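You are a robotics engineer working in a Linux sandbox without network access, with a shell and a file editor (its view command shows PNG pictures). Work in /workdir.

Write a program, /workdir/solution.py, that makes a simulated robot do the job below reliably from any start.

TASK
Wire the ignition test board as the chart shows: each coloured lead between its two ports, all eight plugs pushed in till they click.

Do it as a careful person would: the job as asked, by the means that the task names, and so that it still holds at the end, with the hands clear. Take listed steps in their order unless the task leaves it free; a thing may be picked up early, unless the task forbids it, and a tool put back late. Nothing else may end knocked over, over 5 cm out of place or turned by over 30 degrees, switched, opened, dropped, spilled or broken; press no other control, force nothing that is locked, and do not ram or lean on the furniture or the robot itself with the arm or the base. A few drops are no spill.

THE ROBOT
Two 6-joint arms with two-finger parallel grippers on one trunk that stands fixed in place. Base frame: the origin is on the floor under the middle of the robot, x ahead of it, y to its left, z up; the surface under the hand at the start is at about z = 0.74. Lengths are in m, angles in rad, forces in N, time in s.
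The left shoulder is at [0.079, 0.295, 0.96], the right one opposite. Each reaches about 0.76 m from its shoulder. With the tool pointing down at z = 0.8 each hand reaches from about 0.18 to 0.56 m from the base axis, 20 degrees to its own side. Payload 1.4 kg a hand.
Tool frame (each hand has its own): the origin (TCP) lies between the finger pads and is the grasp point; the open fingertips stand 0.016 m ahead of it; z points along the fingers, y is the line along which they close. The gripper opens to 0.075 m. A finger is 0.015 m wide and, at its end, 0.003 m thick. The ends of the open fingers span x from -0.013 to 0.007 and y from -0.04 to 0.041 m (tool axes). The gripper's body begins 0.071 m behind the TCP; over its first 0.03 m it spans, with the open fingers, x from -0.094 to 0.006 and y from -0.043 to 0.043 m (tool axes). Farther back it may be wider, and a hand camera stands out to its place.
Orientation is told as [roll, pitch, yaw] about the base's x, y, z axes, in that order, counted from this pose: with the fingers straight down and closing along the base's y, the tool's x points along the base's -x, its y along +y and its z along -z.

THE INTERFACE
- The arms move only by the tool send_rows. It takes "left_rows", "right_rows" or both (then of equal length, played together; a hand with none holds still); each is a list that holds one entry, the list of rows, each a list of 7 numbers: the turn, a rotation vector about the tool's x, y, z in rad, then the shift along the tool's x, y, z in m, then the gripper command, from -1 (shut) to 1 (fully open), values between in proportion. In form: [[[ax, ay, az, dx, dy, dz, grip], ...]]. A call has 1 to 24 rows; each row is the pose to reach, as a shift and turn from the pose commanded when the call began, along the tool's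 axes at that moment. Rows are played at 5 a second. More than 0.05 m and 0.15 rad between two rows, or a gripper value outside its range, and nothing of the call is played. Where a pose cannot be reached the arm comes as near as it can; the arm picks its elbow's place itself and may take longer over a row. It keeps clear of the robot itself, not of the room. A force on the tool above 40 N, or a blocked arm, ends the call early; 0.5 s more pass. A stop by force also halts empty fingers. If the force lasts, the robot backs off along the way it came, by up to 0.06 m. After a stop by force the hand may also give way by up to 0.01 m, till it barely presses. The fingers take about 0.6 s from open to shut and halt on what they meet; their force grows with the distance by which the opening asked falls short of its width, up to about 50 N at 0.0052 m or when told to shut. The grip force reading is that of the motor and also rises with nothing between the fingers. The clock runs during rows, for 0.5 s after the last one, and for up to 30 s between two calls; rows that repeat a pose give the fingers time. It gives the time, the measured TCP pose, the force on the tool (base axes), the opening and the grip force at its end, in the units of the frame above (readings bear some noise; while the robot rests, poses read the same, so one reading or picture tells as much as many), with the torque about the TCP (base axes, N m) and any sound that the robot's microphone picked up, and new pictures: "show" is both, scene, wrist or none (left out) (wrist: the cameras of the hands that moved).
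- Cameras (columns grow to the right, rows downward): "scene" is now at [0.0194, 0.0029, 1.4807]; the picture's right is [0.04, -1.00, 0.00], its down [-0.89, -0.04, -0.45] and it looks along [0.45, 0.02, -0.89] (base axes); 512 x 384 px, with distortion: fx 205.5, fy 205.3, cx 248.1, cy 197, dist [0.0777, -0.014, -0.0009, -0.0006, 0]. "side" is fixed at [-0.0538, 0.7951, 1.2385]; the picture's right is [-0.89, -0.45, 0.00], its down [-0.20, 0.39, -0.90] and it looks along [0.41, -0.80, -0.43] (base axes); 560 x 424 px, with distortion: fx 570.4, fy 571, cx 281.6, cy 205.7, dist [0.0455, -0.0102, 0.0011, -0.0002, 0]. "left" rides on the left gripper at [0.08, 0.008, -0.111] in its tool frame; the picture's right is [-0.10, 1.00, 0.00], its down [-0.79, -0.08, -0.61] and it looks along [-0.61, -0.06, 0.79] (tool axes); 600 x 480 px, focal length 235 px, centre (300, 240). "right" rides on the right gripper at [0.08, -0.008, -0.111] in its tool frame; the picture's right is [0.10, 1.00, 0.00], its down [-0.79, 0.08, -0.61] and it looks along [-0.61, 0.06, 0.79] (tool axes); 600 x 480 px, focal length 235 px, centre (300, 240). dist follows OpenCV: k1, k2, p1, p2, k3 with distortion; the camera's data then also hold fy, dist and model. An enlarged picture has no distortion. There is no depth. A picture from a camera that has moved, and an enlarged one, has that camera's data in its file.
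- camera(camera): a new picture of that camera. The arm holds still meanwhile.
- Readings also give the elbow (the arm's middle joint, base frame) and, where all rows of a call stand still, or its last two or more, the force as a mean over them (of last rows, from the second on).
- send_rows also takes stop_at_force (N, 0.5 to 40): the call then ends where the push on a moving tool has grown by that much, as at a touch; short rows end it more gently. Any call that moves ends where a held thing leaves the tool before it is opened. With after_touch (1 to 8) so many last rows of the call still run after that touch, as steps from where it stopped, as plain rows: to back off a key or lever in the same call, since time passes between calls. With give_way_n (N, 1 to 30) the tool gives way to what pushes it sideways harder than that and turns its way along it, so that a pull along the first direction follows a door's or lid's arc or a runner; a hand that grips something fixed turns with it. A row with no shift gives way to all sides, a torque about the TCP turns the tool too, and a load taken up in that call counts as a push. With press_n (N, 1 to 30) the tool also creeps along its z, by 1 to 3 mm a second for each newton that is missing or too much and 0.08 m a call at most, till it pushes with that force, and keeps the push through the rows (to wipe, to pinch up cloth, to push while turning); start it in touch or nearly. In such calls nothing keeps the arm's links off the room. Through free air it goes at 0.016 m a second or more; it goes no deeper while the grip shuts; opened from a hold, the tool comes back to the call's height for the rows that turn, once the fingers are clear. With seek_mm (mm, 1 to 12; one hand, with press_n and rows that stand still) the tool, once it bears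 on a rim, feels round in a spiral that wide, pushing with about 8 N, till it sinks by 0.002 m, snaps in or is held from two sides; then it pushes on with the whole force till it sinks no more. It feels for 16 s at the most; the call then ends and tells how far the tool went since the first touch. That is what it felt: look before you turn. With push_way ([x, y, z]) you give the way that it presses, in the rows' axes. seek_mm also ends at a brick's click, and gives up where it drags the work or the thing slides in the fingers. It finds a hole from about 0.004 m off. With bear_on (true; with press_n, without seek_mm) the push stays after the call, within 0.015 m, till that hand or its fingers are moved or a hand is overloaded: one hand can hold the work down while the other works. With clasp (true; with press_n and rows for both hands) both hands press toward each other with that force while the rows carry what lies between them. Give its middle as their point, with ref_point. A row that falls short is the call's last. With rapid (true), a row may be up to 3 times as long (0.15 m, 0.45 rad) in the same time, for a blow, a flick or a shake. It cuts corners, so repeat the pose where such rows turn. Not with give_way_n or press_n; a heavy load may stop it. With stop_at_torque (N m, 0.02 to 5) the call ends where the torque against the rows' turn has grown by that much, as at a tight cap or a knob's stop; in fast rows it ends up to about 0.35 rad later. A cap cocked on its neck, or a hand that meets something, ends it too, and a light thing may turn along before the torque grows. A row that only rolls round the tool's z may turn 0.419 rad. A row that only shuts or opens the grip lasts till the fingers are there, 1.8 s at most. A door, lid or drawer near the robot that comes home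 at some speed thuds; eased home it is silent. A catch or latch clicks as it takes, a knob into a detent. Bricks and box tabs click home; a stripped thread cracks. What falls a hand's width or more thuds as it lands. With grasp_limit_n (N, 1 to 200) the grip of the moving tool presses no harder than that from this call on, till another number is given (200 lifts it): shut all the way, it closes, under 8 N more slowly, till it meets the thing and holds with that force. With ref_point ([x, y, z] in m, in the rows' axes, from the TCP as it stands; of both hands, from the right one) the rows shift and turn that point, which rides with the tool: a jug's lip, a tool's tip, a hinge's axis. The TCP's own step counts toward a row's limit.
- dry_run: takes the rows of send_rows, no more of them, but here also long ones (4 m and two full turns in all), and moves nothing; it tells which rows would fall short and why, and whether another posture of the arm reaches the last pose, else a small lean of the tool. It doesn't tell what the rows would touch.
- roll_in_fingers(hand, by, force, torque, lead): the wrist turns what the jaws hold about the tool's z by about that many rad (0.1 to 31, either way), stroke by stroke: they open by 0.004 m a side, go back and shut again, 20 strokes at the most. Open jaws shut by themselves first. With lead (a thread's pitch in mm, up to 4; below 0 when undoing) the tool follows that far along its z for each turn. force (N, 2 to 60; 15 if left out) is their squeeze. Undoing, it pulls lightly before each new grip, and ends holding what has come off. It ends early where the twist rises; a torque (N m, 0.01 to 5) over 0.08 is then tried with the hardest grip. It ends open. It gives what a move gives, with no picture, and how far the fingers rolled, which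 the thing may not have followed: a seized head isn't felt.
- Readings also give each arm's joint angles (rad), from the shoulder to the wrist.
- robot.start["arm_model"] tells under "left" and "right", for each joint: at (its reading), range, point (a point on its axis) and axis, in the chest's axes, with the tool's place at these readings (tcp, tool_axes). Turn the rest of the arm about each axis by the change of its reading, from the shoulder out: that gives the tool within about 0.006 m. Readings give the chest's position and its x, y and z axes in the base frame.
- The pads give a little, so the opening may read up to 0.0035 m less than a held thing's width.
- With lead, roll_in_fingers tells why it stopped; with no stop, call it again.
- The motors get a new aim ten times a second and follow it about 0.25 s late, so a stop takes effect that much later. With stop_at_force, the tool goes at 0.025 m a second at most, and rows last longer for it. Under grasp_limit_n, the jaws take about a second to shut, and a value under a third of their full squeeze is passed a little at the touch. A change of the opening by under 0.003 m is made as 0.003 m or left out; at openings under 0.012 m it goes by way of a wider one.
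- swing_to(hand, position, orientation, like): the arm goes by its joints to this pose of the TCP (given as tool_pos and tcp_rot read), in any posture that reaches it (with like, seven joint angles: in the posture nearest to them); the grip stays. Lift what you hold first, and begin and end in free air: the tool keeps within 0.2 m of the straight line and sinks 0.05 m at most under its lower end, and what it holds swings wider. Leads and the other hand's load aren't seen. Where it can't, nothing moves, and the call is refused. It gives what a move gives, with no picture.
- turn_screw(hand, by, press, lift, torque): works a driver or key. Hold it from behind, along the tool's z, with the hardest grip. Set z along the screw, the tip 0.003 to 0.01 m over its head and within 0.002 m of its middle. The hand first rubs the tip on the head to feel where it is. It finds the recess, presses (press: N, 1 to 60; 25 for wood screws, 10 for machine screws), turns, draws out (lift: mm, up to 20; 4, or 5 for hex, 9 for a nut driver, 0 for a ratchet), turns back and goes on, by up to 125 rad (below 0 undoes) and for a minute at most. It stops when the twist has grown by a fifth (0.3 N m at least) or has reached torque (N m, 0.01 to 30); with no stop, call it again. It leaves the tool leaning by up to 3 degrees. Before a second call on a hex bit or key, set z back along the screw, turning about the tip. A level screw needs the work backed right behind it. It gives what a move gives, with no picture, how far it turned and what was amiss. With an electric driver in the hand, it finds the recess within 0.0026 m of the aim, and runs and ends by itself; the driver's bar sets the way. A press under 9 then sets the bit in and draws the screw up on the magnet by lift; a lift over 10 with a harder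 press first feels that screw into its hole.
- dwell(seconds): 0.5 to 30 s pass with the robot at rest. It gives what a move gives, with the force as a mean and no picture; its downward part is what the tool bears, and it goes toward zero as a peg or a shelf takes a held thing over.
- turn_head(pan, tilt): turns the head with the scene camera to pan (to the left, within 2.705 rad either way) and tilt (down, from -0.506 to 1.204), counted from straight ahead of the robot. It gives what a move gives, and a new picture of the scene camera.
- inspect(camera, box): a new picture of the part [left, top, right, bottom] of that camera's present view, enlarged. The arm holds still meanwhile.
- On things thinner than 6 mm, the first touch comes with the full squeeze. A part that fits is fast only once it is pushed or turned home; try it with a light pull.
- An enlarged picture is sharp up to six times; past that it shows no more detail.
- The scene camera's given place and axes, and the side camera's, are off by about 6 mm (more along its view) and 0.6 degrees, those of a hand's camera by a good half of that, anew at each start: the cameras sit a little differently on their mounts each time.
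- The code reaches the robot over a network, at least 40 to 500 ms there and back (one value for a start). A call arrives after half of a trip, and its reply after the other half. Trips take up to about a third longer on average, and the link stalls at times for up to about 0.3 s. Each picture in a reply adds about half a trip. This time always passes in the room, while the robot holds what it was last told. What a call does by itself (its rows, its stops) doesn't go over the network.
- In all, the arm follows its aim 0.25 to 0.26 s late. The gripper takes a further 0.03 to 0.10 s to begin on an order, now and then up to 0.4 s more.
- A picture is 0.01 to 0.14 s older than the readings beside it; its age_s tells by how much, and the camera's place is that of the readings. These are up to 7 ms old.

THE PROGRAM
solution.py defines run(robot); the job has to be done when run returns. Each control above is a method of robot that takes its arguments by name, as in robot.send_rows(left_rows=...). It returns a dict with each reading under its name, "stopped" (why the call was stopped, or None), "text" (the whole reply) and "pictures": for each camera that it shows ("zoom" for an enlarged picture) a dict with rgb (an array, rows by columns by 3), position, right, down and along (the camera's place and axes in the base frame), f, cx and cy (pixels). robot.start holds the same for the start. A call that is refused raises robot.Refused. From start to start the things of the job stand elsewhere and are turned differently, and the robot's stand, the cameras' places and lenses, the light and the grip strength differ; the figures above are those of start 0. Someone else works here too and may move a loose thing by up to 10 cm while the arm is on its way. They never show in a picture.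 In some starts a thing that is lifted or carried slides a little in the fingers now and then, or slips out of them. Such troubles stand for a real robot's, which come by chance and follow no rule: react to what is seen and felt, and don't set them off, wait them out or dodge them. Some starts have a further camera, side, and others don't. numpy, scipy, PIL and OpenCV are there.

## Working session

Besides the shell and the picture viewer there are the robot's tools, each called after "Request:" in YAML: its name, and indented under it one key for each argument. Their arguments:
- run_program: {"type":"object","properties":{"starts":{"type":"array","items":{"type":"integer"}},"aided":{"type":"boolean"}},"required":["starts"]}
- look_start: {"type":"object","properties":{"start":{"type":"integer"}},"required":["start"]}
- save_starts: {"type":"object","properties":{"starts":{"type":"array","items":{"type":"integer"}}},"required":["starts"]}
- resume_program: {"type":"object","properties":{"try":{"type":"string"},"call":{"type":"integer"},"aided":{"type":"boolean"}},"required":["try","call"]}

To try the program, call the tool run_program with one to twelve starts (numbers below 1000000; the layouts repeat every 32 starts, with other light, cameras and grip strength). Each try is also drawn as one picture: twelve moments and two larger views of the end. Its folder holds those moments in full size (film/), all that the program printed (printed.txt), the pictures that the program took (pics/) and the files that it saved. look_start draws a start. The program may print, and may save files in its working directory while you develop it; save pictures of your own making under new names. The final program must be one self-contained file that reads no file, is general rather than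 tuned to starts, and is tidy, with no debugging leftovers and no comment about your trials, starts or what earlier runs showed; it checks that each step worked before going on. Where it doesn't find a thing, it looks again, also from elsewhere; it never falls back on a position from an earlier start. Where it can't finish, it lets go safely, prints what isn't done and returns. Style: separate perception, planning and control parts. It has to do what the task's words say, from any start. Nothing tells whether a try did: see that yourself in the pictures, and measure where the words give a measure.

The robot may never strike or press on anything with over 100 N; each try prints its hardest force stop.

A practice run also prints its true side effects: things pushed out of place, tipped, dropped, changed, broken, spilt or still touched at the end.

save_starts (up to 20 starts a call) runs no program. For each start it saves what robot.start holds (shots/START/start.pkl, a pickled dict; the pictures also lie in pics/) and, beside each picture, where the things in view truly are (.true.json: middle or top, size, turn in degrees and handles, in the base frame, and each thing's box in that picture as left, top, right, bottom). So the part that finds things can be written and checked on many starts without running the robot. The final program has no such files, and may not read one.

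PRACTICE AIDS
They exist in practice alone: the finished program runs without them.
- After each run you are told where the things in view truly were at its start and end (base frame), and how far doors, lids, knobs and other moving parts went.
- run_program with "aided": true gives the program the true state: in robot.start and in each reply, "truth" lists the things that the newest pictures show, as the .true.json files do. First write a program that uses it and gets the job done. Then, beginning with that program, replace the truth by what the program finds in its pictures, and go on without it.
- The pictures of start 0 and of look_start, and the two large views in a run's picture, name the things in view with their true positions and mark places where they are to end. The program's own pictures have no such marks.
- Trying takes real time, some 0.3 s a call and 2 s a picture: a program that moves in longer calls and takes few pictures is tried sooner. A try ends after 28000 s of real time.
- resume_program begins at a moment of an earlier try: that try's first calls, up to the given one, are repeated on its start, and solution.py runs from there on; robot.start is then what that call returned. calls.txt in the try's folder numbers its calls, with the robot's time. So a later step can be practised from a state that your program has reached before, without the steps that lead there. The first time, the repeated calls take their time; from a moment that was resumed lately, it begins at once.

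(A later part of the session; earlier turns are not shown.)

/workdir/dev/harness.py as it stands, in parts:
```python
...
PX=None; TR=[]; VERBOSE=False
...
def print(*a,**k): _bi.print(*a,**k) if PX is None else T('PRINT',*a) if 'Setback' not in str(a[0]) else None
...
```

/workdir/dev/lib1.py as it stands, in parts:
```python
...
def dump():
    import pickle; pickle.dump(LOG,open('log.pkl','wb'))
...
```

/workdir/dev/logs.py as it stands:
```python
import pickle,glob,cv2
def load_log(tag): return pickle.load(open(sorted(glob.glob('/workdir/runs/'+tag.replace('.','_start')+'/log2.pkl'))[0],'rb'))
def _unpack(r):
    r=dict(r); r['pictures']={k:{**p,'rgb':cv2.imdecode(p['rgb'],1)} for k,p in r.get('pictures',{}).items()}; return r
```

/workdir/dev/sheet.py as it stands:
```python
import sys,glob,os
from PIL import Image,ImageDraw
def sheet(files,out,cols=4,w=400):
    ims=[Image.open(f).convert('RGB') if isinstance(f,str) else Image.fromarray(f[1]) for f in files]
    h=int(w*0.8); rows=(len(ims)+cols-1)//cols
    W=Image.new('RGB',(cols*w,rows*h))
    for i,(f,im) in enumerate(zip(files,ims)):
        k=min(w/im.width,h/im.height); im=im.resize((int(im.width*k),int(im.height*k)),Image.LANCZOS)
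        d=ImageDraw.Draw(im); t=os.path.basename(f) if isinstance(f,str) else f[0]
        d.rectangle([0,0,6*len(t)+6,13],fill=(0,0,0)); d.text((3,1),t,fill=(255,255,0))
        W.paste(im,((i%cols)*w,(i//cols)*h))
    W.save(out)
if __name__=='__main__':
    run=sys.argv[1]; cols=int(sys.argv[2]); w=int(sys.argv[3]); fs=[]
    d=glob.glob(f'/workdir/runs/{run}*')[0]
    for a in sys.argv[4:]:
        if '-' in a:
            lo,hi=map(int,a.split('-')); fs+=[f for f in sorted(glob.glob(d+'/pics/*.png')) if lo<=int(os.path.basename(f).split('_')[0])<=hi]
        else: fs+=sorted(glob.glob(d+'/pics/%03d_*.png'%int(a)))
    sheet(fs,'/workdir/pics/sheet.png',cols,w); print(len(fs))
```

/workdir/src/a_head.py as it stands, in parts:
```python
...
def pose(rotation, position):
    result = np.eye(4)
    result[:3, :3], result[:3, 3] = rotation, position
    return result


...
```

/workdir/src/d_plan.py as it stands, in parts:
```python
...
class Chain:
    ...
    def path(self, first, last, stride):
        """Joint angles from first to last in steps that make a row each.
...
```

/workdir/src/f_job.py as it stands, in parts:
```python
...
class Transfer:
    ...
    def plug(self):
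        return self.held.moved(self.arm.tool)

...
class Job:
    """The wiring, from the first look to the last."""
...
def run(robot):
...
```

```bash
cd /workdir; sed -n 140,391p src/b_board.py
```

```text
    for slant in np.radians(np.arange(-2.4, 2.5, 0.6)):
        skew = {name: int(round(slant * y / step)) for name, y in PORT_Y.items()}
        total = sum(np.roll(spread[name], -skew[name], 0) for name in PORT_Y)[slack:-slack, slack:-slack]
        options.append((total.max(), best_index(total) + slack, skew))
    _, (row, col), skew = max(options, key=lambda option: option[0])
    holes = {}
    for name, y in PORT_Y.items():
        top, left = max(row + skew[name] - 7, 0), col - 13
        window = scores[name][top:top + 15, left:left + 27]
        peak = summit(window)
        if peak is not None and window.max() > 0.6:
            offset = (peak[::-1] + (top, left) - reach) * step
            holes[name] = owner[name], owner[name].project(apply(frame, [offset[0], y + offset[1], 0]))
    return holes


Landmark = namedtuple("Landmark", "middle corners image")


class Board:
    """The test board: its place, its ports and the look of its printing."""

    def __init__(self, views, rough):
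        holes = find_holes(views, rough)
        if len(holes) < len(PORT_Y):
            raise Setback("the board's ports were not all seen")
        eye = views[0].eye

        def misfit(x):
            error, frame = twist(x[3:], eye), board_frame(*x[:3])
            misses = [view.moved(error).project(apply(frame, [0, PORT_Y[name], 0])) - pixel
                      for name, (view, pixel) in holes.items()]
            return np.r_[np.ravel(misses) / 0.4, x[3:6] / 0.008, x[6:] / 0.007]

        fit = least_squares(misfit, np.r_[rough[:2, 3], turn_vector(rough[:3, :3])[2], np.zeros(6)])
        if np.abs(fit.fun).max() > 5:
            raise Setback("the board's ports do not line up")
        self.frame = board_frame(*fit.x[:3])
        self.scene_error = twist(fit.x[3:], eye)
        self.top = self.frame[2, 3]
        self.seated = set()
        self.ports = {name: view.moved(self.scene_error).on_level(pixel, self.top)
                      for name, (view, pixel) in holes.items()}
        views = [view.moved(self.scene_error) for view in views]
        patches = [(0, y, 0, 0.008, 0.010) for y in PORT_Y.values()]
        patches += [(LETTER_X, y, 0, 0.0115, 0.014) for y in PORT_Y.values()]
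        labels = [self._landmark(views, LABEL_X, y, PLATE_HEIGHT - PORT_HEIGHT, 0.0095, 0.012)
                  for y in np.linspace(-0.256, 0.256, 39)]
        ink = np.array([label.image[12:-12, 30:-30].std(1).mean() for label in labels])
        self.landmarks = [self._landmark(views, *patch) for patch in patches]
        self.landmarks += [label for label, amount in zip(labels, ink) if amount > 0.2 * ink.max()]

    def _landmark(self, views, x, y, z, half_x, half_y):
        xs, ys = (np.linspace(-half, half, int(half / (0.15 * MM))) for half in (half_x, half_y))
        points = self.point(grid(x + xs, y + ys, z))
        view = clearest(views, self.point([x, y, z]))
        return Landmark(self.point([x, y, z]), points[[0, 0, -1, -1], [0, -1, -1, 0]],
                        view.sample(view.grey, points, cv2.INTER_CUBIC))

    def point(self, local):
        return apply(self.frame, local)

    def local(self, points):
        return apply(inverse(self.frame), points)

    def port_holding(self, plug):
        """The port in which this plug stands, or None."""
        for name, hole in self.ports.items():
            if plug.axis[2] < -0.95 and plug.tip[2] < self.top and np.linalg.norm((plug.tip - hole)[:2]) < 0.007:
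                return name
        return None

    def ground(self, points, margin=0.0):
        """The height of the table, the plate or the port blocks under, or this near, these points."""
        x, y, _ = np.moveaxis(self.local(points), -1, 0)
        on_plate = (x > PLATE_FRONT - margin) & (x < PLATE_BACK) & (np.abs(y) < PLATE_SIDE + margin)
        blocks = (np.abs(y) < 0.094 + margin) & (x < 0.093)
        for port_y in PORT_Y.values():
            blocks = blocks | ((np.abs(y - port_y) < 0.021 + margin) & (x < 0.034))
        return TABLE_Z + np.where(blocks & (x > BLOCK_FRONT - margin), PORT_HEIGHT, on_plate * PLATE_HEIGHT)

    def obstacles(self, points, margin):
        """As ground, with the seated plugs and the parts that stand behind the ports."""
        x, y, _ = self.local(points).T
        heights = np.where(x > 0.035, self.top + 0.015, self.ground(points, margin))
        for port in self.seated:
            heights[np.hypot(x, y - PORT_Y[port]) < 0.012 + 2 * margin] = self.top + 0.042
        return heights


def landmark_scores(view, landmark, reach):
    """Correlation of a landmark with the view, for shifts up to reach; None if unseen."""
    corners = view.project(landmark.corners) - 0.5
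    if view.depth(landmark.corners).min() < 0.04 or cv2.contourArea(corners.astype(np.float32)) < 50:
        return None
    low, high = np.floor(corners.min(0)).astype(int), np.ceil(corners.max(0)).astype(int) + 1
    first, last = np.maximum(low - reach, 0), np.minimum(high + reach, view.size)
    if (last - first < high - low + 2).any():
        return None
    rows, cols = landmark.image.shape
    warp = cv2.getPerspectiveTransform(
        np.float32([[0, 0], [cols - 1, 0], [cols - 1, rows - 1], [0, rows - 1]]),
        np.float32((corners - low + 0.5) * 3 - 0.5))
    size = tuple(int(v) for v in high - low)
    model, inside = (
        cv2.resize(cv2.warpPerspective(image, warp, (3 * size[0], 3 * size[1]), borderMode=mode),
                   size, interpolation=cv2.INTER_AREA)
        for image, mode in ((landmark.image, cv2.BORDER_REPLICATE),
                            (np.ones_like(landmark.image), cv2.BORDER_CONSTANT)))
    inside = (inside > 0.9).astype(np.float32)
    count = inside.sum()
    if count < 30:
        return None
    model = (model - (model * inside).sum() / count) * inside
    image = view.grey[first[1]:last[1], first[0]:last[0]]
    image = image - image.mean()
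    total, squares = (cv2.matchTemplate(v, inside, cv2.TM_CCORR) for v in (image, image * image))
    contrast = np.sqrt(np.maximum(squares - total ** 2 / count, 0) + 9 * count)
    found = cv2.matchTemplate(image, model / np.linalg.norm(model), cv2.TM_CCORR) / contrast
    scores = np.zeros((2 * reach + 1, 2 * reach + 1), np.float32)
    left, top = first - low + reach
    scores[top:top + found.shape[0], left:left + found.shape[1]] = found
    return scores


def likely_turns(view, board, reach):
    """The small turns of the camera that bring most landmarks onto the picture, the best first."""
    votes = np.zeros((2 * reach + 1, 2 * reach + 1), np.float32)
    for landmark in board.landmarks:
        scores = landmark_scores(view, landmark, reach)
        if scores is not None:
            votes += cv2.dilate(ramp(scores, 0.55, 1), np.ones((13, 13)))
    votes = cv2.GaussianBlur(votes, (0, 0), 3)
    peaks = np.argwhere((votes == cv2.dilate(votes, np.ones((19, 19)))) & (votes > 0.2 * votes.max()))
    peaks = (np.array(sorted(peaks, key=lambda peak: -votes[tuple(peak)])[:4]) - reach) * 0.8 / view.focal[0]
    return [np.r_[view.pose[:3, :3] @ [down, -right, 0], 0, 0, 0] for down, right in peaks]


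def match_landmarks(view, board, change, stages):
    """Refine a camera's turn and shift; gives the weight of the landmarks that then agree, and the result."""
    for reach, spread in stages:
        placed, found = view.moved(twist(change, view.eye)), []
        for landmark in board.landmarks:
            scores = landmark_scores(placed, landmark, reach)
            peak = None if scores is None or scores.max() < 0.65 else summit(scores)
            if peak is not None:
                found.append((landmark.middle, placed.project(landmark.middle) + peak - reach, scores.max() - 0.55))
        if len(found) < 4:
            return 0.0, change
        points, pixels, merits = (np.array(values) for values in zip(*found))

        def misses(x):
            return view.moved(twist(x, view.eye)).project(points) - pixels

        for scale in (3 * spread, 1.5 * spread, spread):
            weights = 1 / scale / (1 + (misses(change) ** 2).sum(1, keepdims=True) / (2 * scale) ** 2)
            change = least_squares(
                lambda x: np.r_[(misses(x) * weights).ravel(), x[:3] / 0.06, x[3:] / 0.012],
                change, method="lm").x
    agree = np.linalg.norm(misses(change), axis=1) < 1.0
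    return merits[agree].sum() * (agree.sum() >= max(5, 0.6 * len(found))), change


def register(view, board, rough):
    """The motion that puts a hand camera where the board shows it to be, or None.

    The holes look alike, so a rough match has to beat those one port to either side.
    """
    def weight(fit):
        return fit[0] * (1 - np.linalg.norm(fit[1][3:]) / 0.1)

    fine = [(9, 1.2), (4, 0.6), (3, 0.4)]
    fits = [match_landmarks(view, board, np.zeros(6), fine)]
    if rough:
        fits += [match_landmarks(view, board, change, [(22, 4.0), (12, 2.0)] + fine)
                 for change in likely_turns(view, board, 56)]
        best, pitch = max(fits, key=weight)[1], np.r_[0, 0, 0, board.ports["2"] - board.ports["3"]]
        fits += [match_landmarks(view, board, best + way * pitch, [(12, 2.0)] + fine) for way in (-1, 1)]
    best = max(fits, key=weight)
    return twist(best[1], view.eye) if weight(best) > 0 else None


# ---- Colours and the chart -----------------------------------------------------------

def colour_map(rgb, colour):
    """From 0 to 1, how much each pixel looks like a lead of this colour."""
    r, g, b = np.moveaxis(cv2.GaussianBlur(rgb, (0, 0), 0.7), -1, 0)
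    if colour == "red":
        return ramp((r - np.maximum(g, b)) / (r + 20), 0.2, 0.42) * ramp((g - b) / (r + 20), 0.3, 0.18)
    if colour == "green":
        return ramp((g - np.maximum(r, b)) / (g + 20), 0.04, 0.2)
    if colour == "yellow":
        return ramp((np.minimum(r, g) - b) / (g + 20), 0.3, 0.52) * ramp(g / (r + 1), 0.6, 0.72)
    mat = (b > 1.2 * r) & (b > g) & (b > 35)
    level = np.median(g[mat]) if mat.mean() > 0.03 else 0.5 * np.percentile(g, 95)
    least, most = np.minimum(np.minimum(r, g), b), np.maximum(np.maximum(r, g), b)
    return ramp(least / level, 1.1, 1.55) * ramp(least / (most + 1), 0.62, 0.76)


def square_chart(view):
    """The wiring diagram seen square on, with its black box at a fixed place."""
    light = view.rgb.max(-1)
    dark = (light < 0.48 * np.percentile(light, 85)).astype(np.uint8)
    solid = cv2.morphologyEx(cv2.morphologyEx(dark, cv2.MORPH_OPEN, np.ones((3, 3))),
                             cv2.MORPH_CLOSE, np.ones((5, 5)))
    for outline in cv2.findContours(solid, cv2.RETR_LIST, cv2.CHAIN_APPROX_NONE)[0]:
        hull = cv2.convexHull(outline)[:, 0]
        left, top, width, height = cv2.boundingRect(hull)
        if min(left, top, *(view.size - (left + width, top + height))) < 3:
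            continue
        if width < view.size[0] / 8 or not 1.1 < width / height < 2.6:
            continue
        corners = [hull[np.argmax(hull @ way)] for way in ([-1, -1], [1, -1], [1, 1], [-1, 1])]
        warp = cv2.getPerspectiveTransform(np.float32(corners),
                                           np.float32([[220, 0], [420, 0], [420, 150], [220, 150]]))
        yield cv2.warpPerspective(view.rgb, warp, (640, 200), flags=cv2.INTER_CUBIC)


def port_columns(chart):
    """The columns of the diagram's large port letters, from left to right."""
    grey = chart.mean(-1)
    ink = grey < 0.55 * np.percentile(grey, 80)
    ink[:, 224:416] = ~ink[:, 224:416]
    ink[:, 212:224] = ink[:, 416:426] = False
    strokes = cv2.morphologyEx(ink[48:120].astype(np.uint8), cv2.MORPH_OPEN, np.ones((3, 3)))
    _, _, stats, _ = cv2.connectedComponentsWithStats(strokes)
    columns = np.sort([left + width // 2 for left, top, width, height, _ in stats[1:]
                       if top > 0 and top + height < 72 and height > 25 and 12 < width < 45])
    return [*columns[columns < 220][-3:], *columns[(columns > 220) & (columns < 420)], *columns[columns > 420][:2]]


def wire_colour(strip):
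    """The colour of the drawn wire that runs down through this strip, or None."""
    for colour in ("red", "yellow", "green"):
        if colour_map(strip, colour).mean() > 0.08:
            return colour
    shade = strip.mean((0, 2))
    return "white" if shade.min() < 0.85 * np.median(shade) else None


def read_chart(view):
    """For each wired port, the colour that the chart gives it."""
    for chart in square_chart(view):
        columns = port_columns(chart)
        if len(columns) == len(PORT_Y):
            wires = {name: wire_colour(chart[162:182, max(col - 17, 0):col + 18])
                     for name, col in zip(PORT_Y, columns)}
            if all(list(wires.values()).count(colour) == 2 for colour in COLOURS):
                return {name: colour for name, colour in wires.items() if colour}
    raise Setback("the chart could not be read")
```

```bash
cd /workdir; cat dev/harness.py; cat dev/tr.py; cat dev/t53.py; cp solution.py dev/sol041.py; cp -r src dev/src_v5; ls dev | head -120
```

```text
# ---- dev harness ----
import pickle as _pk, glob as _glob, time as _time, traceback as _tb, os as _os
def _pack(r):
    r=dict(r); r['pictures']={k:{**p,'rgb':cv2.imencode('.png',np.asarray(p['rgb'],np.uint8),[cv2.IMWRITE_PNG_COMPRESSION,1])[1]} for k,p in r.get('pictures',{}).items()}; return r
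def _unpack(r):
    r=dict(r); r['pictures']={k:{**p,'rgb':cv2.imdecode(p['rgb'],1)} for k,p in r.get('pictures',{}).items()}; return r
class Ended(BaseException): pass
class Proxy:
    def __init__(s,robot,old=None,upto=0,limit=10**9):
        s.robot,s.old,s.upto,s.limit=robot,old,upto,limit
        s.log=[old[0] if old else ('start',{},_pack(robot.start))]; s.start=_unpack(s.log[0][2]); s.last=s.start
        s.Refused=robot.Refused if robot else type('Refused',(Exception,),{})
    def __getattr__(s,name):
        def call(**kw):
            n=len(s.log)
            if n<=s.upto and n<len(s.old):
                assert s.old[n][0]==name,(n,s.old[n][0],name); s.log.append(s.old[n]); r=_unpack(s.old[n][2])
            else:
                if s.robot is None or n>s.limit: raise Ended()
                r=getattr(s.robot,name)(**kw); s.log.append((name,kw,_pack(r)))
            s.last=r
            if name in ('send_rows','swing_to'):
                x=[l for l in r['text'].split('\n') if l.strip() and not l.startswith(('left_','right_','chest','head pan','t:','left joints','right joints','stops so','hardest'))]
                if x: T('TXT',x)
            return r
        return call
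PX=None; TR=[]; VERBOSE=False
def T(*a):
    s=f'{len(PX.log)-1:3d} '+' '.join(str(x) for x in a); TR.append(s)
    if VERBOSE: _bi.print(s)
def _n(v,k=1e3,d=1): return '['+' '.join(f'{x*k:.{d}f}' for x in np.ravel(v))+']'
def _truth(colour,near):
    t=[x for x in PX.last.get('truth',[]) if x['name'].startswith(colour) and 'plug' in x['name']]
    if not t or JOB.board is None: return ''
    o=JOB.board.frame[:3,3]; true=np.round((o-[.4335,.065,.78])/.05)*.05+[.4335,.065,.78]
    p=JOB.board.local(near)+true; x=min(t,key=lambda x:np.linalg.norm(x['centre']-p))
    return f"truth-err{_n(p-x['centre'])} dip{90-x['tilt']}"
def _wrap(owner,name,after):
    f=owner[name] if isinstance(owner,dict) else getattr(owner,name)
    def g(*a,**k):
        r=f(*a,**k); after(r,*a,**k); return r
    if isinstance(owner,dict): owner[name]=g
    else: setattr(owner,name,g)
_G=globals(); JOB=None; ST={}
def _setjob(r,job,robot):
    global JOB; JOB=job
_wrap(Job,'__init__',_setjob)
def _pl(p): return f"{_n(JOB.board.local(p.middle))} hd{np.degrees(np.arctan2(p.axis[1],p.axis[0])):.0f} dip{np.degrees(np.arcsin(-p.axis[2])):.0f}"
_wrap(_G,'measure_fingers',lambda r,*a:T('fingers',None if r is None else _n(r)))
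def _choose(r,job,loose):
    ST.update(move=r,tr=None); T('CHOOSE t=%.0f'%ST.get('t',0),r.hand,r.colour,r.port,round(r.cost,2),_pl(r.plug),_truth(r.colour,r.plug.at(-.006)),_gr(r.grasp,r.plug),'crowd',[round(float(s.crowding),1) for v in loose.values() for s in v])
def _gr(g,p): return 'lean%.0f roll%.0f c%.1f'%(np.degrees(g.held.lean),np.degrees(np.arctan2(np.cross(UP,g.side)@p.axis,UP@g.side)),g.cost)
_wrap(Job,'choose',_choose)
_wrap(Transfer,'__init__',lambda r,s,*a:ST.update(tr=s))
_wrap(Transfer,'replan',lambda r,s,p:T(' replan',_gr(s.move.grasp,p)))
_wrap(Planner,'resting_place',lambda r,*a:T('REST',_n(JOB.board.local(r[:3,3])),_n(r[:3,0],1,2)))
_wrap(_G,'match_edges',lambda r,*a,**k:ST.update(share=max(r[1],ST.get('share',0))))
def _si_(r,v,c,h):
    sh=ST.pop('share',0); port=min(JOB.board.ports,key=lambda p:np.linalg.norm(JOB.board.ports[p]-h))
    if (r>1)!=(port in JOB.board.seated): T(' stands',c,port,round(float(r),2),_n(h[2]-JOB.board.top))
_wrap(_G,'standing_score',_si_)
_wrap(Job,'hand_views',lambda r,j:T('HANDVIEWS'))
def _mp(r,view,colour,guess,*a):
    sh=ST.pop('share',0); ST.setdefault('fits',[]).append((len(PX.log)-1,view,r or guess,False)) if VERBOSE else None
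    if r is None: return T('plug None',round(sh,2))
    tr=ST['tr']; h=tr.move.grasp.held; m=apply(inverse(tr.arm.tool),r.grip)-h.grip
    T(' plug',_pl(r),f'sh{sh:.2f}',_truth(colour,r.at(-.006)),'miss',_n([m@h.axis,m[1],m@h.camera_side]))
_wrap(_G,'measure_plug',_mp)
def _mh(r,view,*a):
    ST.pop('share',0); arm=ST['tr'].arm; h=r[0]
    ST.setdefault('fits',[]).append((len(PX.log)-1,view,h,True)) if VERBOSE else None
    T(' held out%.1f deep%.1f y%.1f lean%.1f yaw%.1f'%((h.face-TOE)@h.axis*1e3,(h.face-HEEL)@h.camera_side*1e3,h.grip[1]*1e3,np.degrees(h.lean),57.3*h.axis[1]),f'sh{r[1]:.2f} w{arm.width*1e3:.1f}',_truth(ST['move'].colour,h.moved(arm.tool).at(-.006)))
_wrap(_G,'measure_held',_mh)
def _loc(r,arm,board,rough):
    s=''; tr=ST.get('tr')
    if tr and tr.held is not None and tr.side is not None:
        p=tr.plug; o=p.tip-board.ports[tr.move.port]; sd=tr.side
        s=f"tip{_n([o@sd,o@np.cross(UP,sd),o[2]])} tilt{_n(p.axis[:2],57.3)}"
    if rough or not r: s+=f" err{_n(arm.tool[:3,3]-arm.chain.tool_at(arm.angles)[:3,3])}{_n(turn_vector(arm.error[:3,:3]),57.3)}"
    T(' loc' if r else ' NOLOC',s)
_wrap(Arm,'locate',_loc)
_wrap(Arm,'press',lambda r,arm,rest,force,*a:T(' press %.0f'%-force[2],'slant%.1f'%np.linalg.norm(force[:2])))
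_wrap(Arm,'could_press',lambda r,arm,rest,force,*a:None if r else T(' cannot %.0f'%-force[2],PX.last['text'].split('(',1)[1][7:60]))
_wrap(Transfer,'close_in',lambda r,s,p:T(' closein',r,'open%.0f'%(s.opening*1e3),_n(s.miss(s.move.plug)),'lean%.0f'%np.degrees(s.move.plug.moved(inverse(s.arm.tool)).lean),'given%.0f'%(1e3*np.abs(s.arm.angles[3:]-s.free_wrist).max())))
_wrap(Arm,'_play',lambda r,*a:ST.update(t=PX.last['t']))
_wrap(Arm,'grip',lambda r,arm,o:T(' grip',o,arm.width))
_co=Transfer.clear_off
def _clear(self):
    import sys
    if isinstance(sys.exc_info()[1],Ended): return
    return _co(self)
Transfer.clear_off=_clear
_si=Setback.__init__
def _sb(self,*a): Exception.__init__(self,*a); T('SETBACK',*a)
Setback.__init__=_sb
_run=run
def print(*a,**k): _bi.print(*a,**k) if PX is None else T('PRINT',*a) if 'Setback' not in str(a[0]) else None
import builtins as _bi
def load_log(tag): return _pk.load(open(sorted(_glob.glob(f'/workdir/runs/'+(tag.replace('.','_start') if '.' in tag else tag+'*')+'/log2.pkl'))[0],'rb'))
def run(robot,resume=RESUME,limit=LIMIT):
    global PX
    if isinstance(resume,str):
        st=robot.start
        best=[]
        for d in sorted(_glob.glob(f'/workdir/runs/{resume}_*/log2.pkl')):
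            ts={int(l.split()[0]):float(l.split()[1]) for l in open(_os.path.dirname(d)+'/calls.txt') if l[0].isdigit()}
            ns=[n for n,t in ts.items() if abs(t-st['t'])<0.35]
            L=_pk.load(open(d,'rb')) if ns else None
            for n in ns:
                if n>=len(L): continue
                r=next(e[2] for e in L[n::-1] if 'left_tool_pos' in e[2])
                best.append((sum(np.abs(np.subtract(r[k],st[k])).sum() for k in ('left_tool_pos','right_tool_pos'))+.01*abs(ts[n]-st['t'])+(set(L[n][2].get('pictures',{}))!=set(st['pictures']))*.002,-n,d))
        _,n,d=min(best); resume=(d.split('/')[-2].replace('_start','.'),-n); _bi.print('resuming',resume,round(_,4))
    PX=Proxy(robot,load_log(resume[0]),resume[1],limit) if resume else Proxy(robot,limit=limit)
    try: _run(PX)
    except Ended: T('ended')
    except Exception: T(_tb.format_exc()[-500:] if "Setback" not in _tb.format_exc()[-200:] else "gave up"); _bi.print(TR[-1][-150:])
    finally:
        if JOB and JOB.board: _bi.print('seated',len(JOB.board.seated),'calls',len(PX.log),'setbacks',sum('SETBACK' in x for x in TR),'rests',sum('REST' in x for x in TR))
        if robot is not None:
            _pk.dump(PX.log,open('log2.pkl','wb')); open('trace.txt','w').write('\n'.join(TR)+'\n')
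import sys,re,glob
# tr.py 040.9 [from [to]] | tr.py 040 (only troubled transfers)
arg=sys.argv[1]; lo=int(sys.argv[2]) if len(sys.argv)>2 else 0; hi=int(sys.argv[3]) if len(sys.argv)>3 else 10**9
for d in sorted(glob.glob('/workdir/runs/'+(arg.replace('.','_start') if '.' in arg else arg+'_*'))):
    rows=[]; cur=None; stage=''
    for l in open(d+'/trace.txt'):
        w=l.split()
        if len(w)<2 or not w[0].isdigit(): continue
        n=int(w[0])
        if w[1]=='CHOOSE':
            m=re.search(r'\[(\S+) (\S+) \S+\] hd(\S+) dip(\S+)',l); cur=[n,n,f"{w[3][0]}{w[4][0]}{w[5][0]} ({float(m[1]):.0f},{float(m[2]):.0f})h{m[3]}"]; rows.append(cur); stage='pick'; g=''; p=''
            continue
        if cur is None: continue
        cur[1]=n
        if w[1]=='replan': g=w[2][4:]+'/'+w[3][4:]
        elif w[1]=='plug' and w[2]!='None': p=re.search(r'hd(\S+) dip(\S+)',l); p=f'h{p[1]}d{p[2]}'
        elif w[1]=='closein':
            m=re.search(r'\[(\S+) (\S+) (\S+)\] lean(\S+)',l); cur.append(f"{g}:{p}"+('' if w[2]=='True' else '!(%.0f,%.0f,%.0f,L%s)'%(*map(float,m.groups()[:3]),m[4])))
        elif w[1]=='held':
            h='%.0f,%.0f,L%.0f'%(float(w[2][3:]),float(w[3][4:]),float(w[5][4:]))
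            if stage=='pick': cur.append(f'@{n}[{h}]'); stage=''
            elif stage=='pushed' and f>8: cur.append(f'[{h}]'); stage=''
        elif w[1]=='press': f=int(w[2]); cur.append(f'F{f}'+('s' if w[3]!='slant0.0' else '')); stage='push'
        elif w[1]=='cannot': cur.append('no'+w[2])
        elif w[1]=='loc' and stage=='push' and 'tip' in l:
            m=re.search(r'tip\[(\S+) (\S+) (\S+)\] tilt\[(\S+) (\S+)\]',l); v=list(map(float,m.groups())); cur[-1]+='>%.0f'%-v[2]+('t%.0f'%(v[3]**2+v[4]**2)**.5 if v[3]**2+v[4]**2>6 else '')+('x%.0f'%(v[0]**2+v[1]**2)**.5 if v[0]**2+v[1]**2>9 else ''); stage='pushed'
        elif w[1]=='TXT' and l.count("', '")+l.count('", ')==0 and 'TXT [\'hardest' in l: pass
        elif w[1]=='TXT': cur.append('LEANT' if 'leant' in l else '*' if 'snap' in l and 'stopped' not in l and 'reach' not in l else f'{n}:'+('slip' if 'left the tool' in l else 'F'+re.search(r'at (\d+) N',l)[1]+'!' if 'passed its limit' in l else 'body' if 'body' in l else 'blocked' if 'blocked' in l else 'short' if 'reach' in l else l.split('TXT')[1].strip()[:40]))
        elif w[1]=='SETBACK' and 'stopped' not in l: cur.append('SB:'+'_'.join(w[2:][-4:]))
        elif w[1]=='REST': cur.append('REST(%.0f,%.0f)'%tuple(map(float,re.search(r'\[(\S+) (\S+)',l).groups())))
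        elif w[1]=='NOLOC': cur.append('noloc')
        elif w[1]=='PRINT' and 'All' not in l: cur.append('P:'+'_'.join(w[2:6]))
    for r in rows:
        s=' '.join(r[2:])
        if lo<=r[0]<=hi and ('.' in arg or r[1]-r[0]>55 or 'SB' in s or '*' not in s and 'REST' not in s or 'F24' in s): print(d.split('start')[1],r[0],s[:420])
import sys,time; sys.path.insert(0,'/workdir')
import solution as S
S.VERBOSE=True
for tag in sys.argv[1:]:
    t=time.time(); S.run(None,resume=(tag,13)); print(time.time()-t)
base.py
build.sh
cams005.pkl
clicks.py
e1.py
e10.py
e11.py
e12.py
e2.py
e3.py
e4.py
e5.py
e6.py
e7.py
e8.py
e9.py
e_1.py
e_2.py
e_3.py
ed.py
entries.py
ev_hand.py
ev_head.py
ev_reg.py
exp1.py
exp2.py
exp3.py
exp4.py
fits.py
harness.py
kin.py
lib0.py
lib1.py
lint.py
logs.py
mkset.py
mkset2.py
model.py
out.png
p1.py
phases.py
picks.py
pics.py
plan_all.py
plug0.py
pushes.py
reg0.py
sets
sets.py
sh2.py
sheet.py
sol023.py
sol025.py
sol040.py
sol041.py
src_v1
src_v2
src_v3
src_v4
src_v5
sum.sh
t1.py
t10.py
t11.py
t16.py
t17.py
t2.py
t23.py
t3.py
t30.py
t31.py
t4.py
t40.py
t41.py
t5.py
t50.py
t51.py
t52.py
t53.py
t6.py
t60.py
t61.py
t62.py
t63.py
t64.py
t65.py
t66.py
t67.py
t7.py
t8.py
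t9.py
tr.py
u1.py
u2.py
u3.py
vis.py
```

```bash
cd /workdir; python3 dev/tr.py 041.11; python3 dev/tr.py 041.30; tail -5 runs/041_start11/trace.txt; tail -5 runs/041_start30/trace.txt; cat dev/pics.py; cat dev/plan_all.py
```

```text
11 12 lwC (-139,190)h89 33/-0:h91d-0 @24[11,6,L34] F8>6 * F22>15t3
11 47 lw1 (-100,10)h-178 33/0:h-178d15!(-1,2,-1,L20) 25/-0:h-174d20 @69[14,9,L30] F8>4 * F22>14
11 91 rgD (-131,-194)h-111 31/-0:h-107d-0 @103[11,5,L30] F8>5t4 F22>11t4 [11,2,L29] * F26>15t4
11 128 lrA (-187,170)h87 33/0:h87d0 @143[11,6,L33] F8>5 * F22>14
11 168 lr2 (-131,-3)h-153 15/6:h-153d2 @182[12,3,L15] REST(-183,-28)
11 190 lr2 (-182,-27)h-131 25/-0:h-131d-3 @204[12,3,L26] F8>7 * F22>14
11 228 ryE (-57,-228)h-71 33/0:h-73d-1!(-0,-0,7,L33) 28/-0:h-73d-1!(-1,-1,8,L29) 15/0:h-73d-3!(-2,1,11,L16) SB:round_the_yellow_plug
11 269 ryE (-60,-226)h-73 33/0:h-73d-1 @284[12,6,L31] F8>4x3 * F22>14
11 307 ly4 (-92,39)h141 28/-20:h137d12 @322[11,6,L25] F8>4 * F22>14 SB:was_seen_within_reach SB:was_seen_within_reach SB:was_seen_within_reach SB:was_seen_within_reach SB:was_seen_within_reach SB:was_seen_within_reach P:Not_done:_green_plug
30 10 lwC (-92,266)h90 33/0:h90d-0 @22[11,4,L34] F8>6t4 * F22>14t5x3
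30 49 lw1 (-64,-7)h-167 25/6:h-166d28 @70[16,9,L23] F8>8 * F22>14
30 96 rgD (-72,-163)h-91 25/12:h-91d2 @110[12,3,L31] F8>0t4 SB:badly_in_the_hand REST(-160,-136) F0>1t57x170
30 142 lg5 (-164,-148)h-117 33/0:h-112d3 @154[10,7,L33] F8>2 F8>1 F8>8 * F22>15t3
30 212 lrA (-169,248)h85 33/-0:h86d1 @225[11,6,L33] F8>5 * F22>15
30 248 lr2 (-160,-12)h-143 28/0:h-142d2 @260[11,6,L26] F8>3 * F22>14
30 284 ryE (-120,-199)h-92 31/-0:h-91d-1 @299[12,6,L31] F8>5 F22>11 [12,4,L29] * F26>14
30 336 ly4 (-104,44)h131 5/0:h132d-1 @348[12,6,L6] REST(-156,49)
30 356 ry4 (-151,50)h123 33/-0:h126d0 @370[12,7,L33] F8>5 * F22>15 SB:was_seen_within_reach SB:was_seen_within_reach SB:was_seen_within_reach SB:was_seen_within_reach SB:was_seen_within_reach SB:was_seen_within_reach P:Not_done:_green_plug
351 SETBACK no loose plug was seen within reach
353 SETBACK no loose plug was seen within reach
355 SETBACK no loose plug was seen within reach
357 SETBACK no loose plug was seen within reach
357 PRINT Not done: green plug in port 5
396 SETBACK no loose plug was seen within reach
398 SETBACK no loose plug was seen within reach
400 SETBACK no loose plug was seen within reach
402 SETBACK no loose plug was seen within reach
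402 PRINT Not done: green plug in port D
import sys; sys.path.insert(0,'/workdir'); sys.path.insert(0,'/workdir/dev')
import logs as S, numpy as np, cv2
from sheet import sheet
out=[]; args=[a for a in sys.argv[1:] if ':' in a]; rest=[int(a) for a in sys.argv[1:] if ':' not in a]+[3,420][len(sys.argv)-1-len(args):]
for a in args:
    tag,want=a.split(':'); L=S.load_log(tag)
    out+=[(f'{tag} {n} {k}',p['rgb']) for n in map(int,want.split(',')) for k,p in S._unpack(L[n][2])['pictures'].items()]
sheet(out,'/workdir/dev/out.png',*rest[:2])
import sys,time,pickle,json,glob; sys.path.insert(0,'/workdir')
import solution as S, numpy as np
W=dict(red='A2',white='C1',yellow='4E',green='5D')
for n in map(int,sys.argv[1:]):
    st=pickle.load(open(f'/workdir/shots/{n}/start.pkl','rb'))
    class R: start=st
    arms={h:S.Arm(R,h) for h in ('left','right')}
    tr=[x for f in glob.glob(f'/workdir/shots/{n}/pics/*.true.json') for x in (lambda j: j if isinstance(j,list) else j.get('things',j))(json.load(open(f)))]
    d=[t['centre'] for t in tr if t['name']=='case dowel']; d=min(d,key=lambda c:c[1])
    fr=S.spot_board(S.View(st['pictures']['scene']))
    o=np.array([d[0]+.0935,d[1]-.335])
    if fr is not None and np.linalg.norm(fr[:2,3]-o)>.03: o=np.round((fr[:2,3]-[.4335,.065])/.05)*.05+[.4335,.065]
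    B=S.Board.__new__(S.Board); B.frame=S.board_frame(*o,0); B.top=.78; B.seated=set(); B.ports={k:B.point([0,y,0]) for k,y in S.PORT_Y.items()}
    t0=time.time(); P=S.Planner({h:a.chain for h,a in arms.items()},B); s=f'{n} {o.round(2)}'
    for c,ports in W.items():
        ps=sorted({tuple(t['centre']) for t in tr if t['name']==c+' bullet plug'},key=lambda p:p[1])
        if len(ps)!=2: s+=f' | {c} {len(ps)}'; continue
        ps=np.array(ps); ax=S.unit(ps[1]-ps[0])
        sg=[S.Sighting(S.Plug(p+k*ax*.006,k*ax),1,0,0) for p,k in zip(ps,(-1,1))]
        m=min(P.lead_moves(c,sg,ports),key=lambda m:m.cost)
        s+=f' | {c[0]} {m.hand[0]} {"RL"[int(m.plug.axis[1]>0)]}>{m.port} {m.cost-20*abs(S.PORT_Y[ports[0]]-S.PORT_Y[ports[1]]):.1f} {np.degrees(m.grasp.held.lean):.0f}/{np.degrees(np.arccos(m.grasp.side[2])):.0f}'
        if m.port:
            o2=[q.plug.middle for q in sg if q.plug is not m.plug][0]; s+=' s%.0f'%P.shove(m,o2)
    print(s,f'{time.time()-t0:.0f}s')
```

```bash
cd /workdir; python3 dev/pics.py 041.11:346,347,126,127 2 700; cp dev/out.png dev/out1.png;  python3 dev/pics.py 041.30:393,394,210,211 2 700
```

```text
(no output)
```

View /workdir/dev/out1.png

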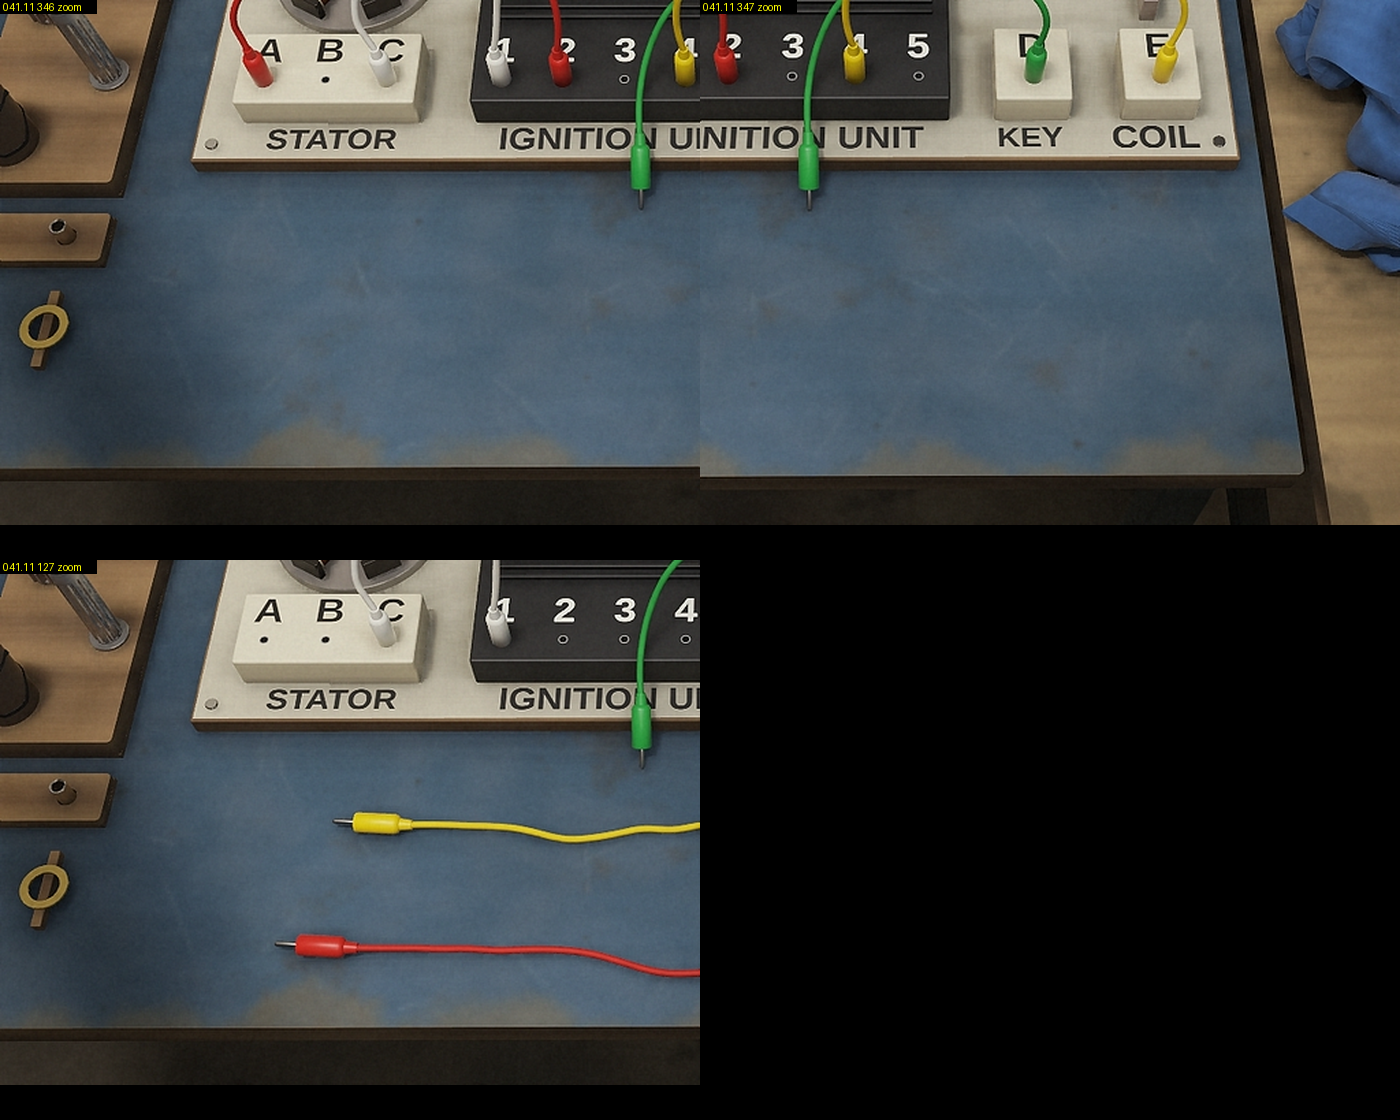

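View /workdir/dev/out.png

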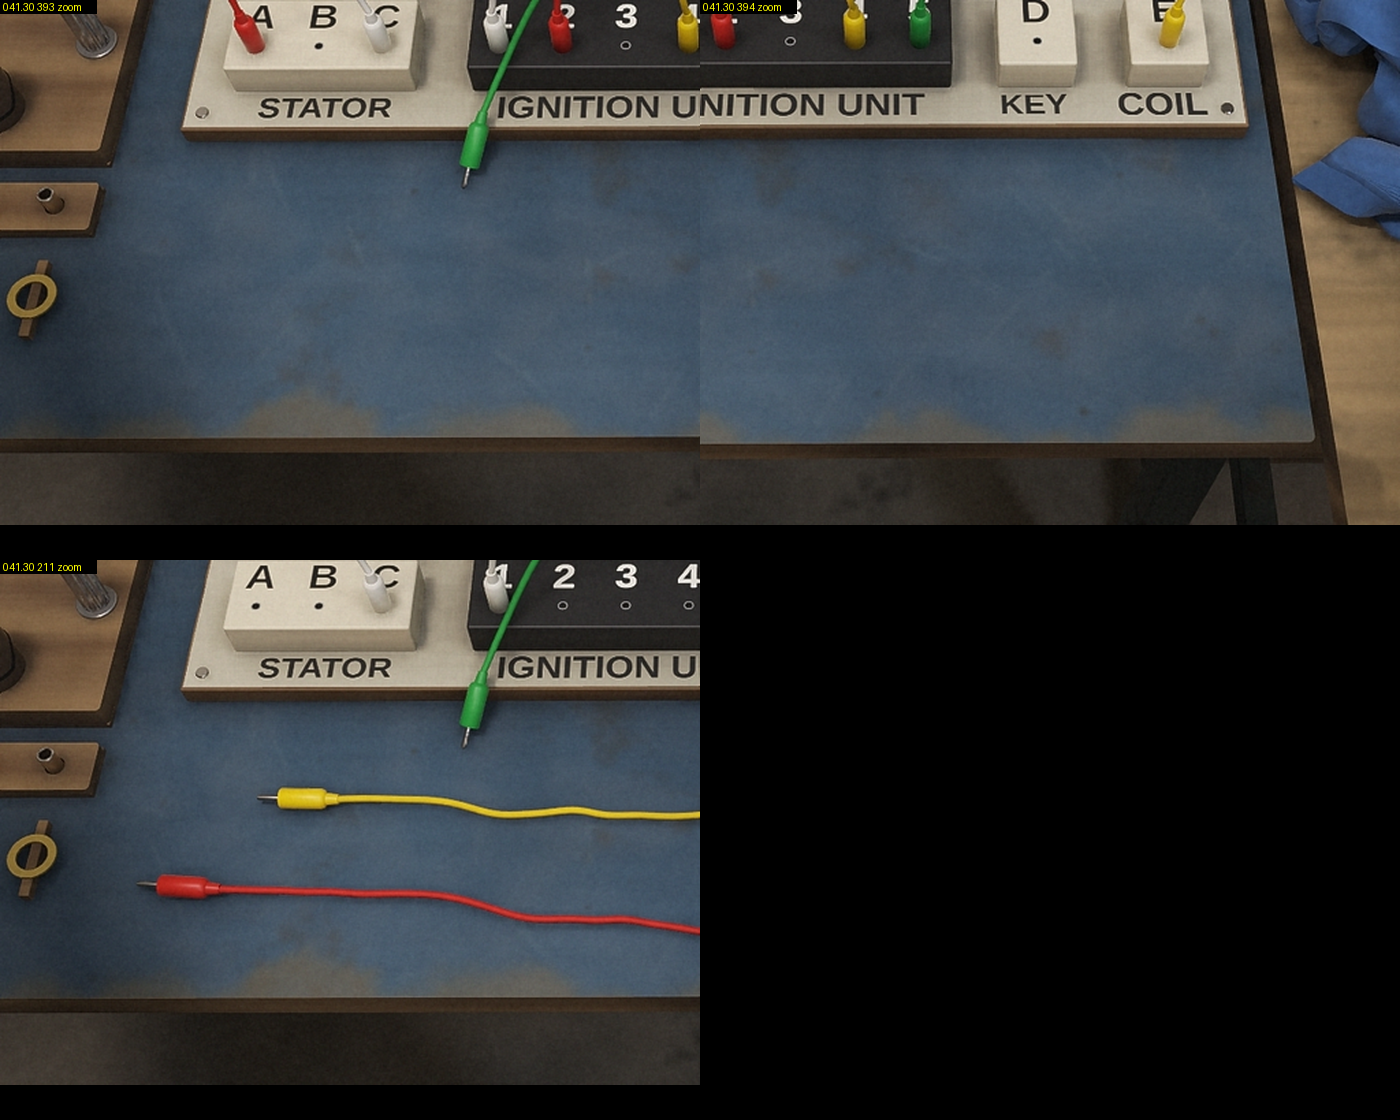

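```bash
cd /workdir; cat > dev/t70.py <<'EOF'
import sys,time,pickle; sys.path.insert(0,'/workdir/dev')
import sol041 as S, numpy as np
from builtins import print
# collect planning situations: (tag, n, chains, board-lite, loose) at each choose
import glob
out=[]
def rec(job,loose):
    B=job.board
    out.append(dict(tag=TAG,n=len(S.PX.log)-1,frame=B.frame,ports=dict(B.ports),seated=set(B.seated),wires=dict(job.wires),
      offsets={h:a.chain.offset.copy() for h,a in job.arms.items()},lengths=dict(job.planner.lengths),
      model={h:S.PX.start['arm_model'][h] for h in job.arms},chest=S.pose(np.transpose(S.PX.start["chest axes"]),S.PX.start["chest position"]),
      loose={c:[(s.plug.face,s.plug.axis,s.score if hasattr(s,'score') else s[1],s.strand,s.crowding) for s in v] for c,v in loose.items()}))
    return orig(job,loose)
orig=S.Job.choose; S.Job.choose=rec
for TAG in sys.argv[1:]:
    out.clear(); S.TR.clear(); t=time.time()
    S.run(None,resume=(TAG,10**6))
    pickle.dump(out,open(f'/workdir/dev/sets/choose_{TAG}.pkl','wb')); print(TAG,len(out),time.time()-t,S.TR[-1])
EOF
(OMP_NUM_THREADS=1 timeout 560 python3 dev/t70.py 041.11 041.9 041.8 > /tmp/a.txt 2>&1 &  OMP_NUM_THREADS=1 timeout 560 python3 dev/t70.py 041.30 041.23 041.4 > /tmp/b.txt 2>&1; wait); cat /tmp/a.txt /tmp/b.txt
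```

```text
seated 7 calls 358 setbacks 7 rests 1
041.11 15 59.35459303855896 357 PRINT Not done: green plug in port 5
seated 8 calls 405 setbacks 0 rests 2
041.9 10 59.701343059539795 404 PRINT All eight plugs have clicked into their ports.
seated 8 calls 440 setbacks 1 rests 1
041.8 10 48.15223503112793 439 PRINT All eight plugs have clicked into their ports.
seated 7 calls 403 setbacks 7 rests 2
041.30 15 60.61157035827637 402 PRINT Not done: green plug in port D
seated 8 calls 417 setbacks 1 rests 5
041.23 13 88.83429288864136 416 PRINT All eight plugs have clicked into their ports.
seated 8 calls 357 setbacks 0 rests 2
041.4 10 57.84526467323303 356 PRINT All eight plugs have clicked into their ports.
```

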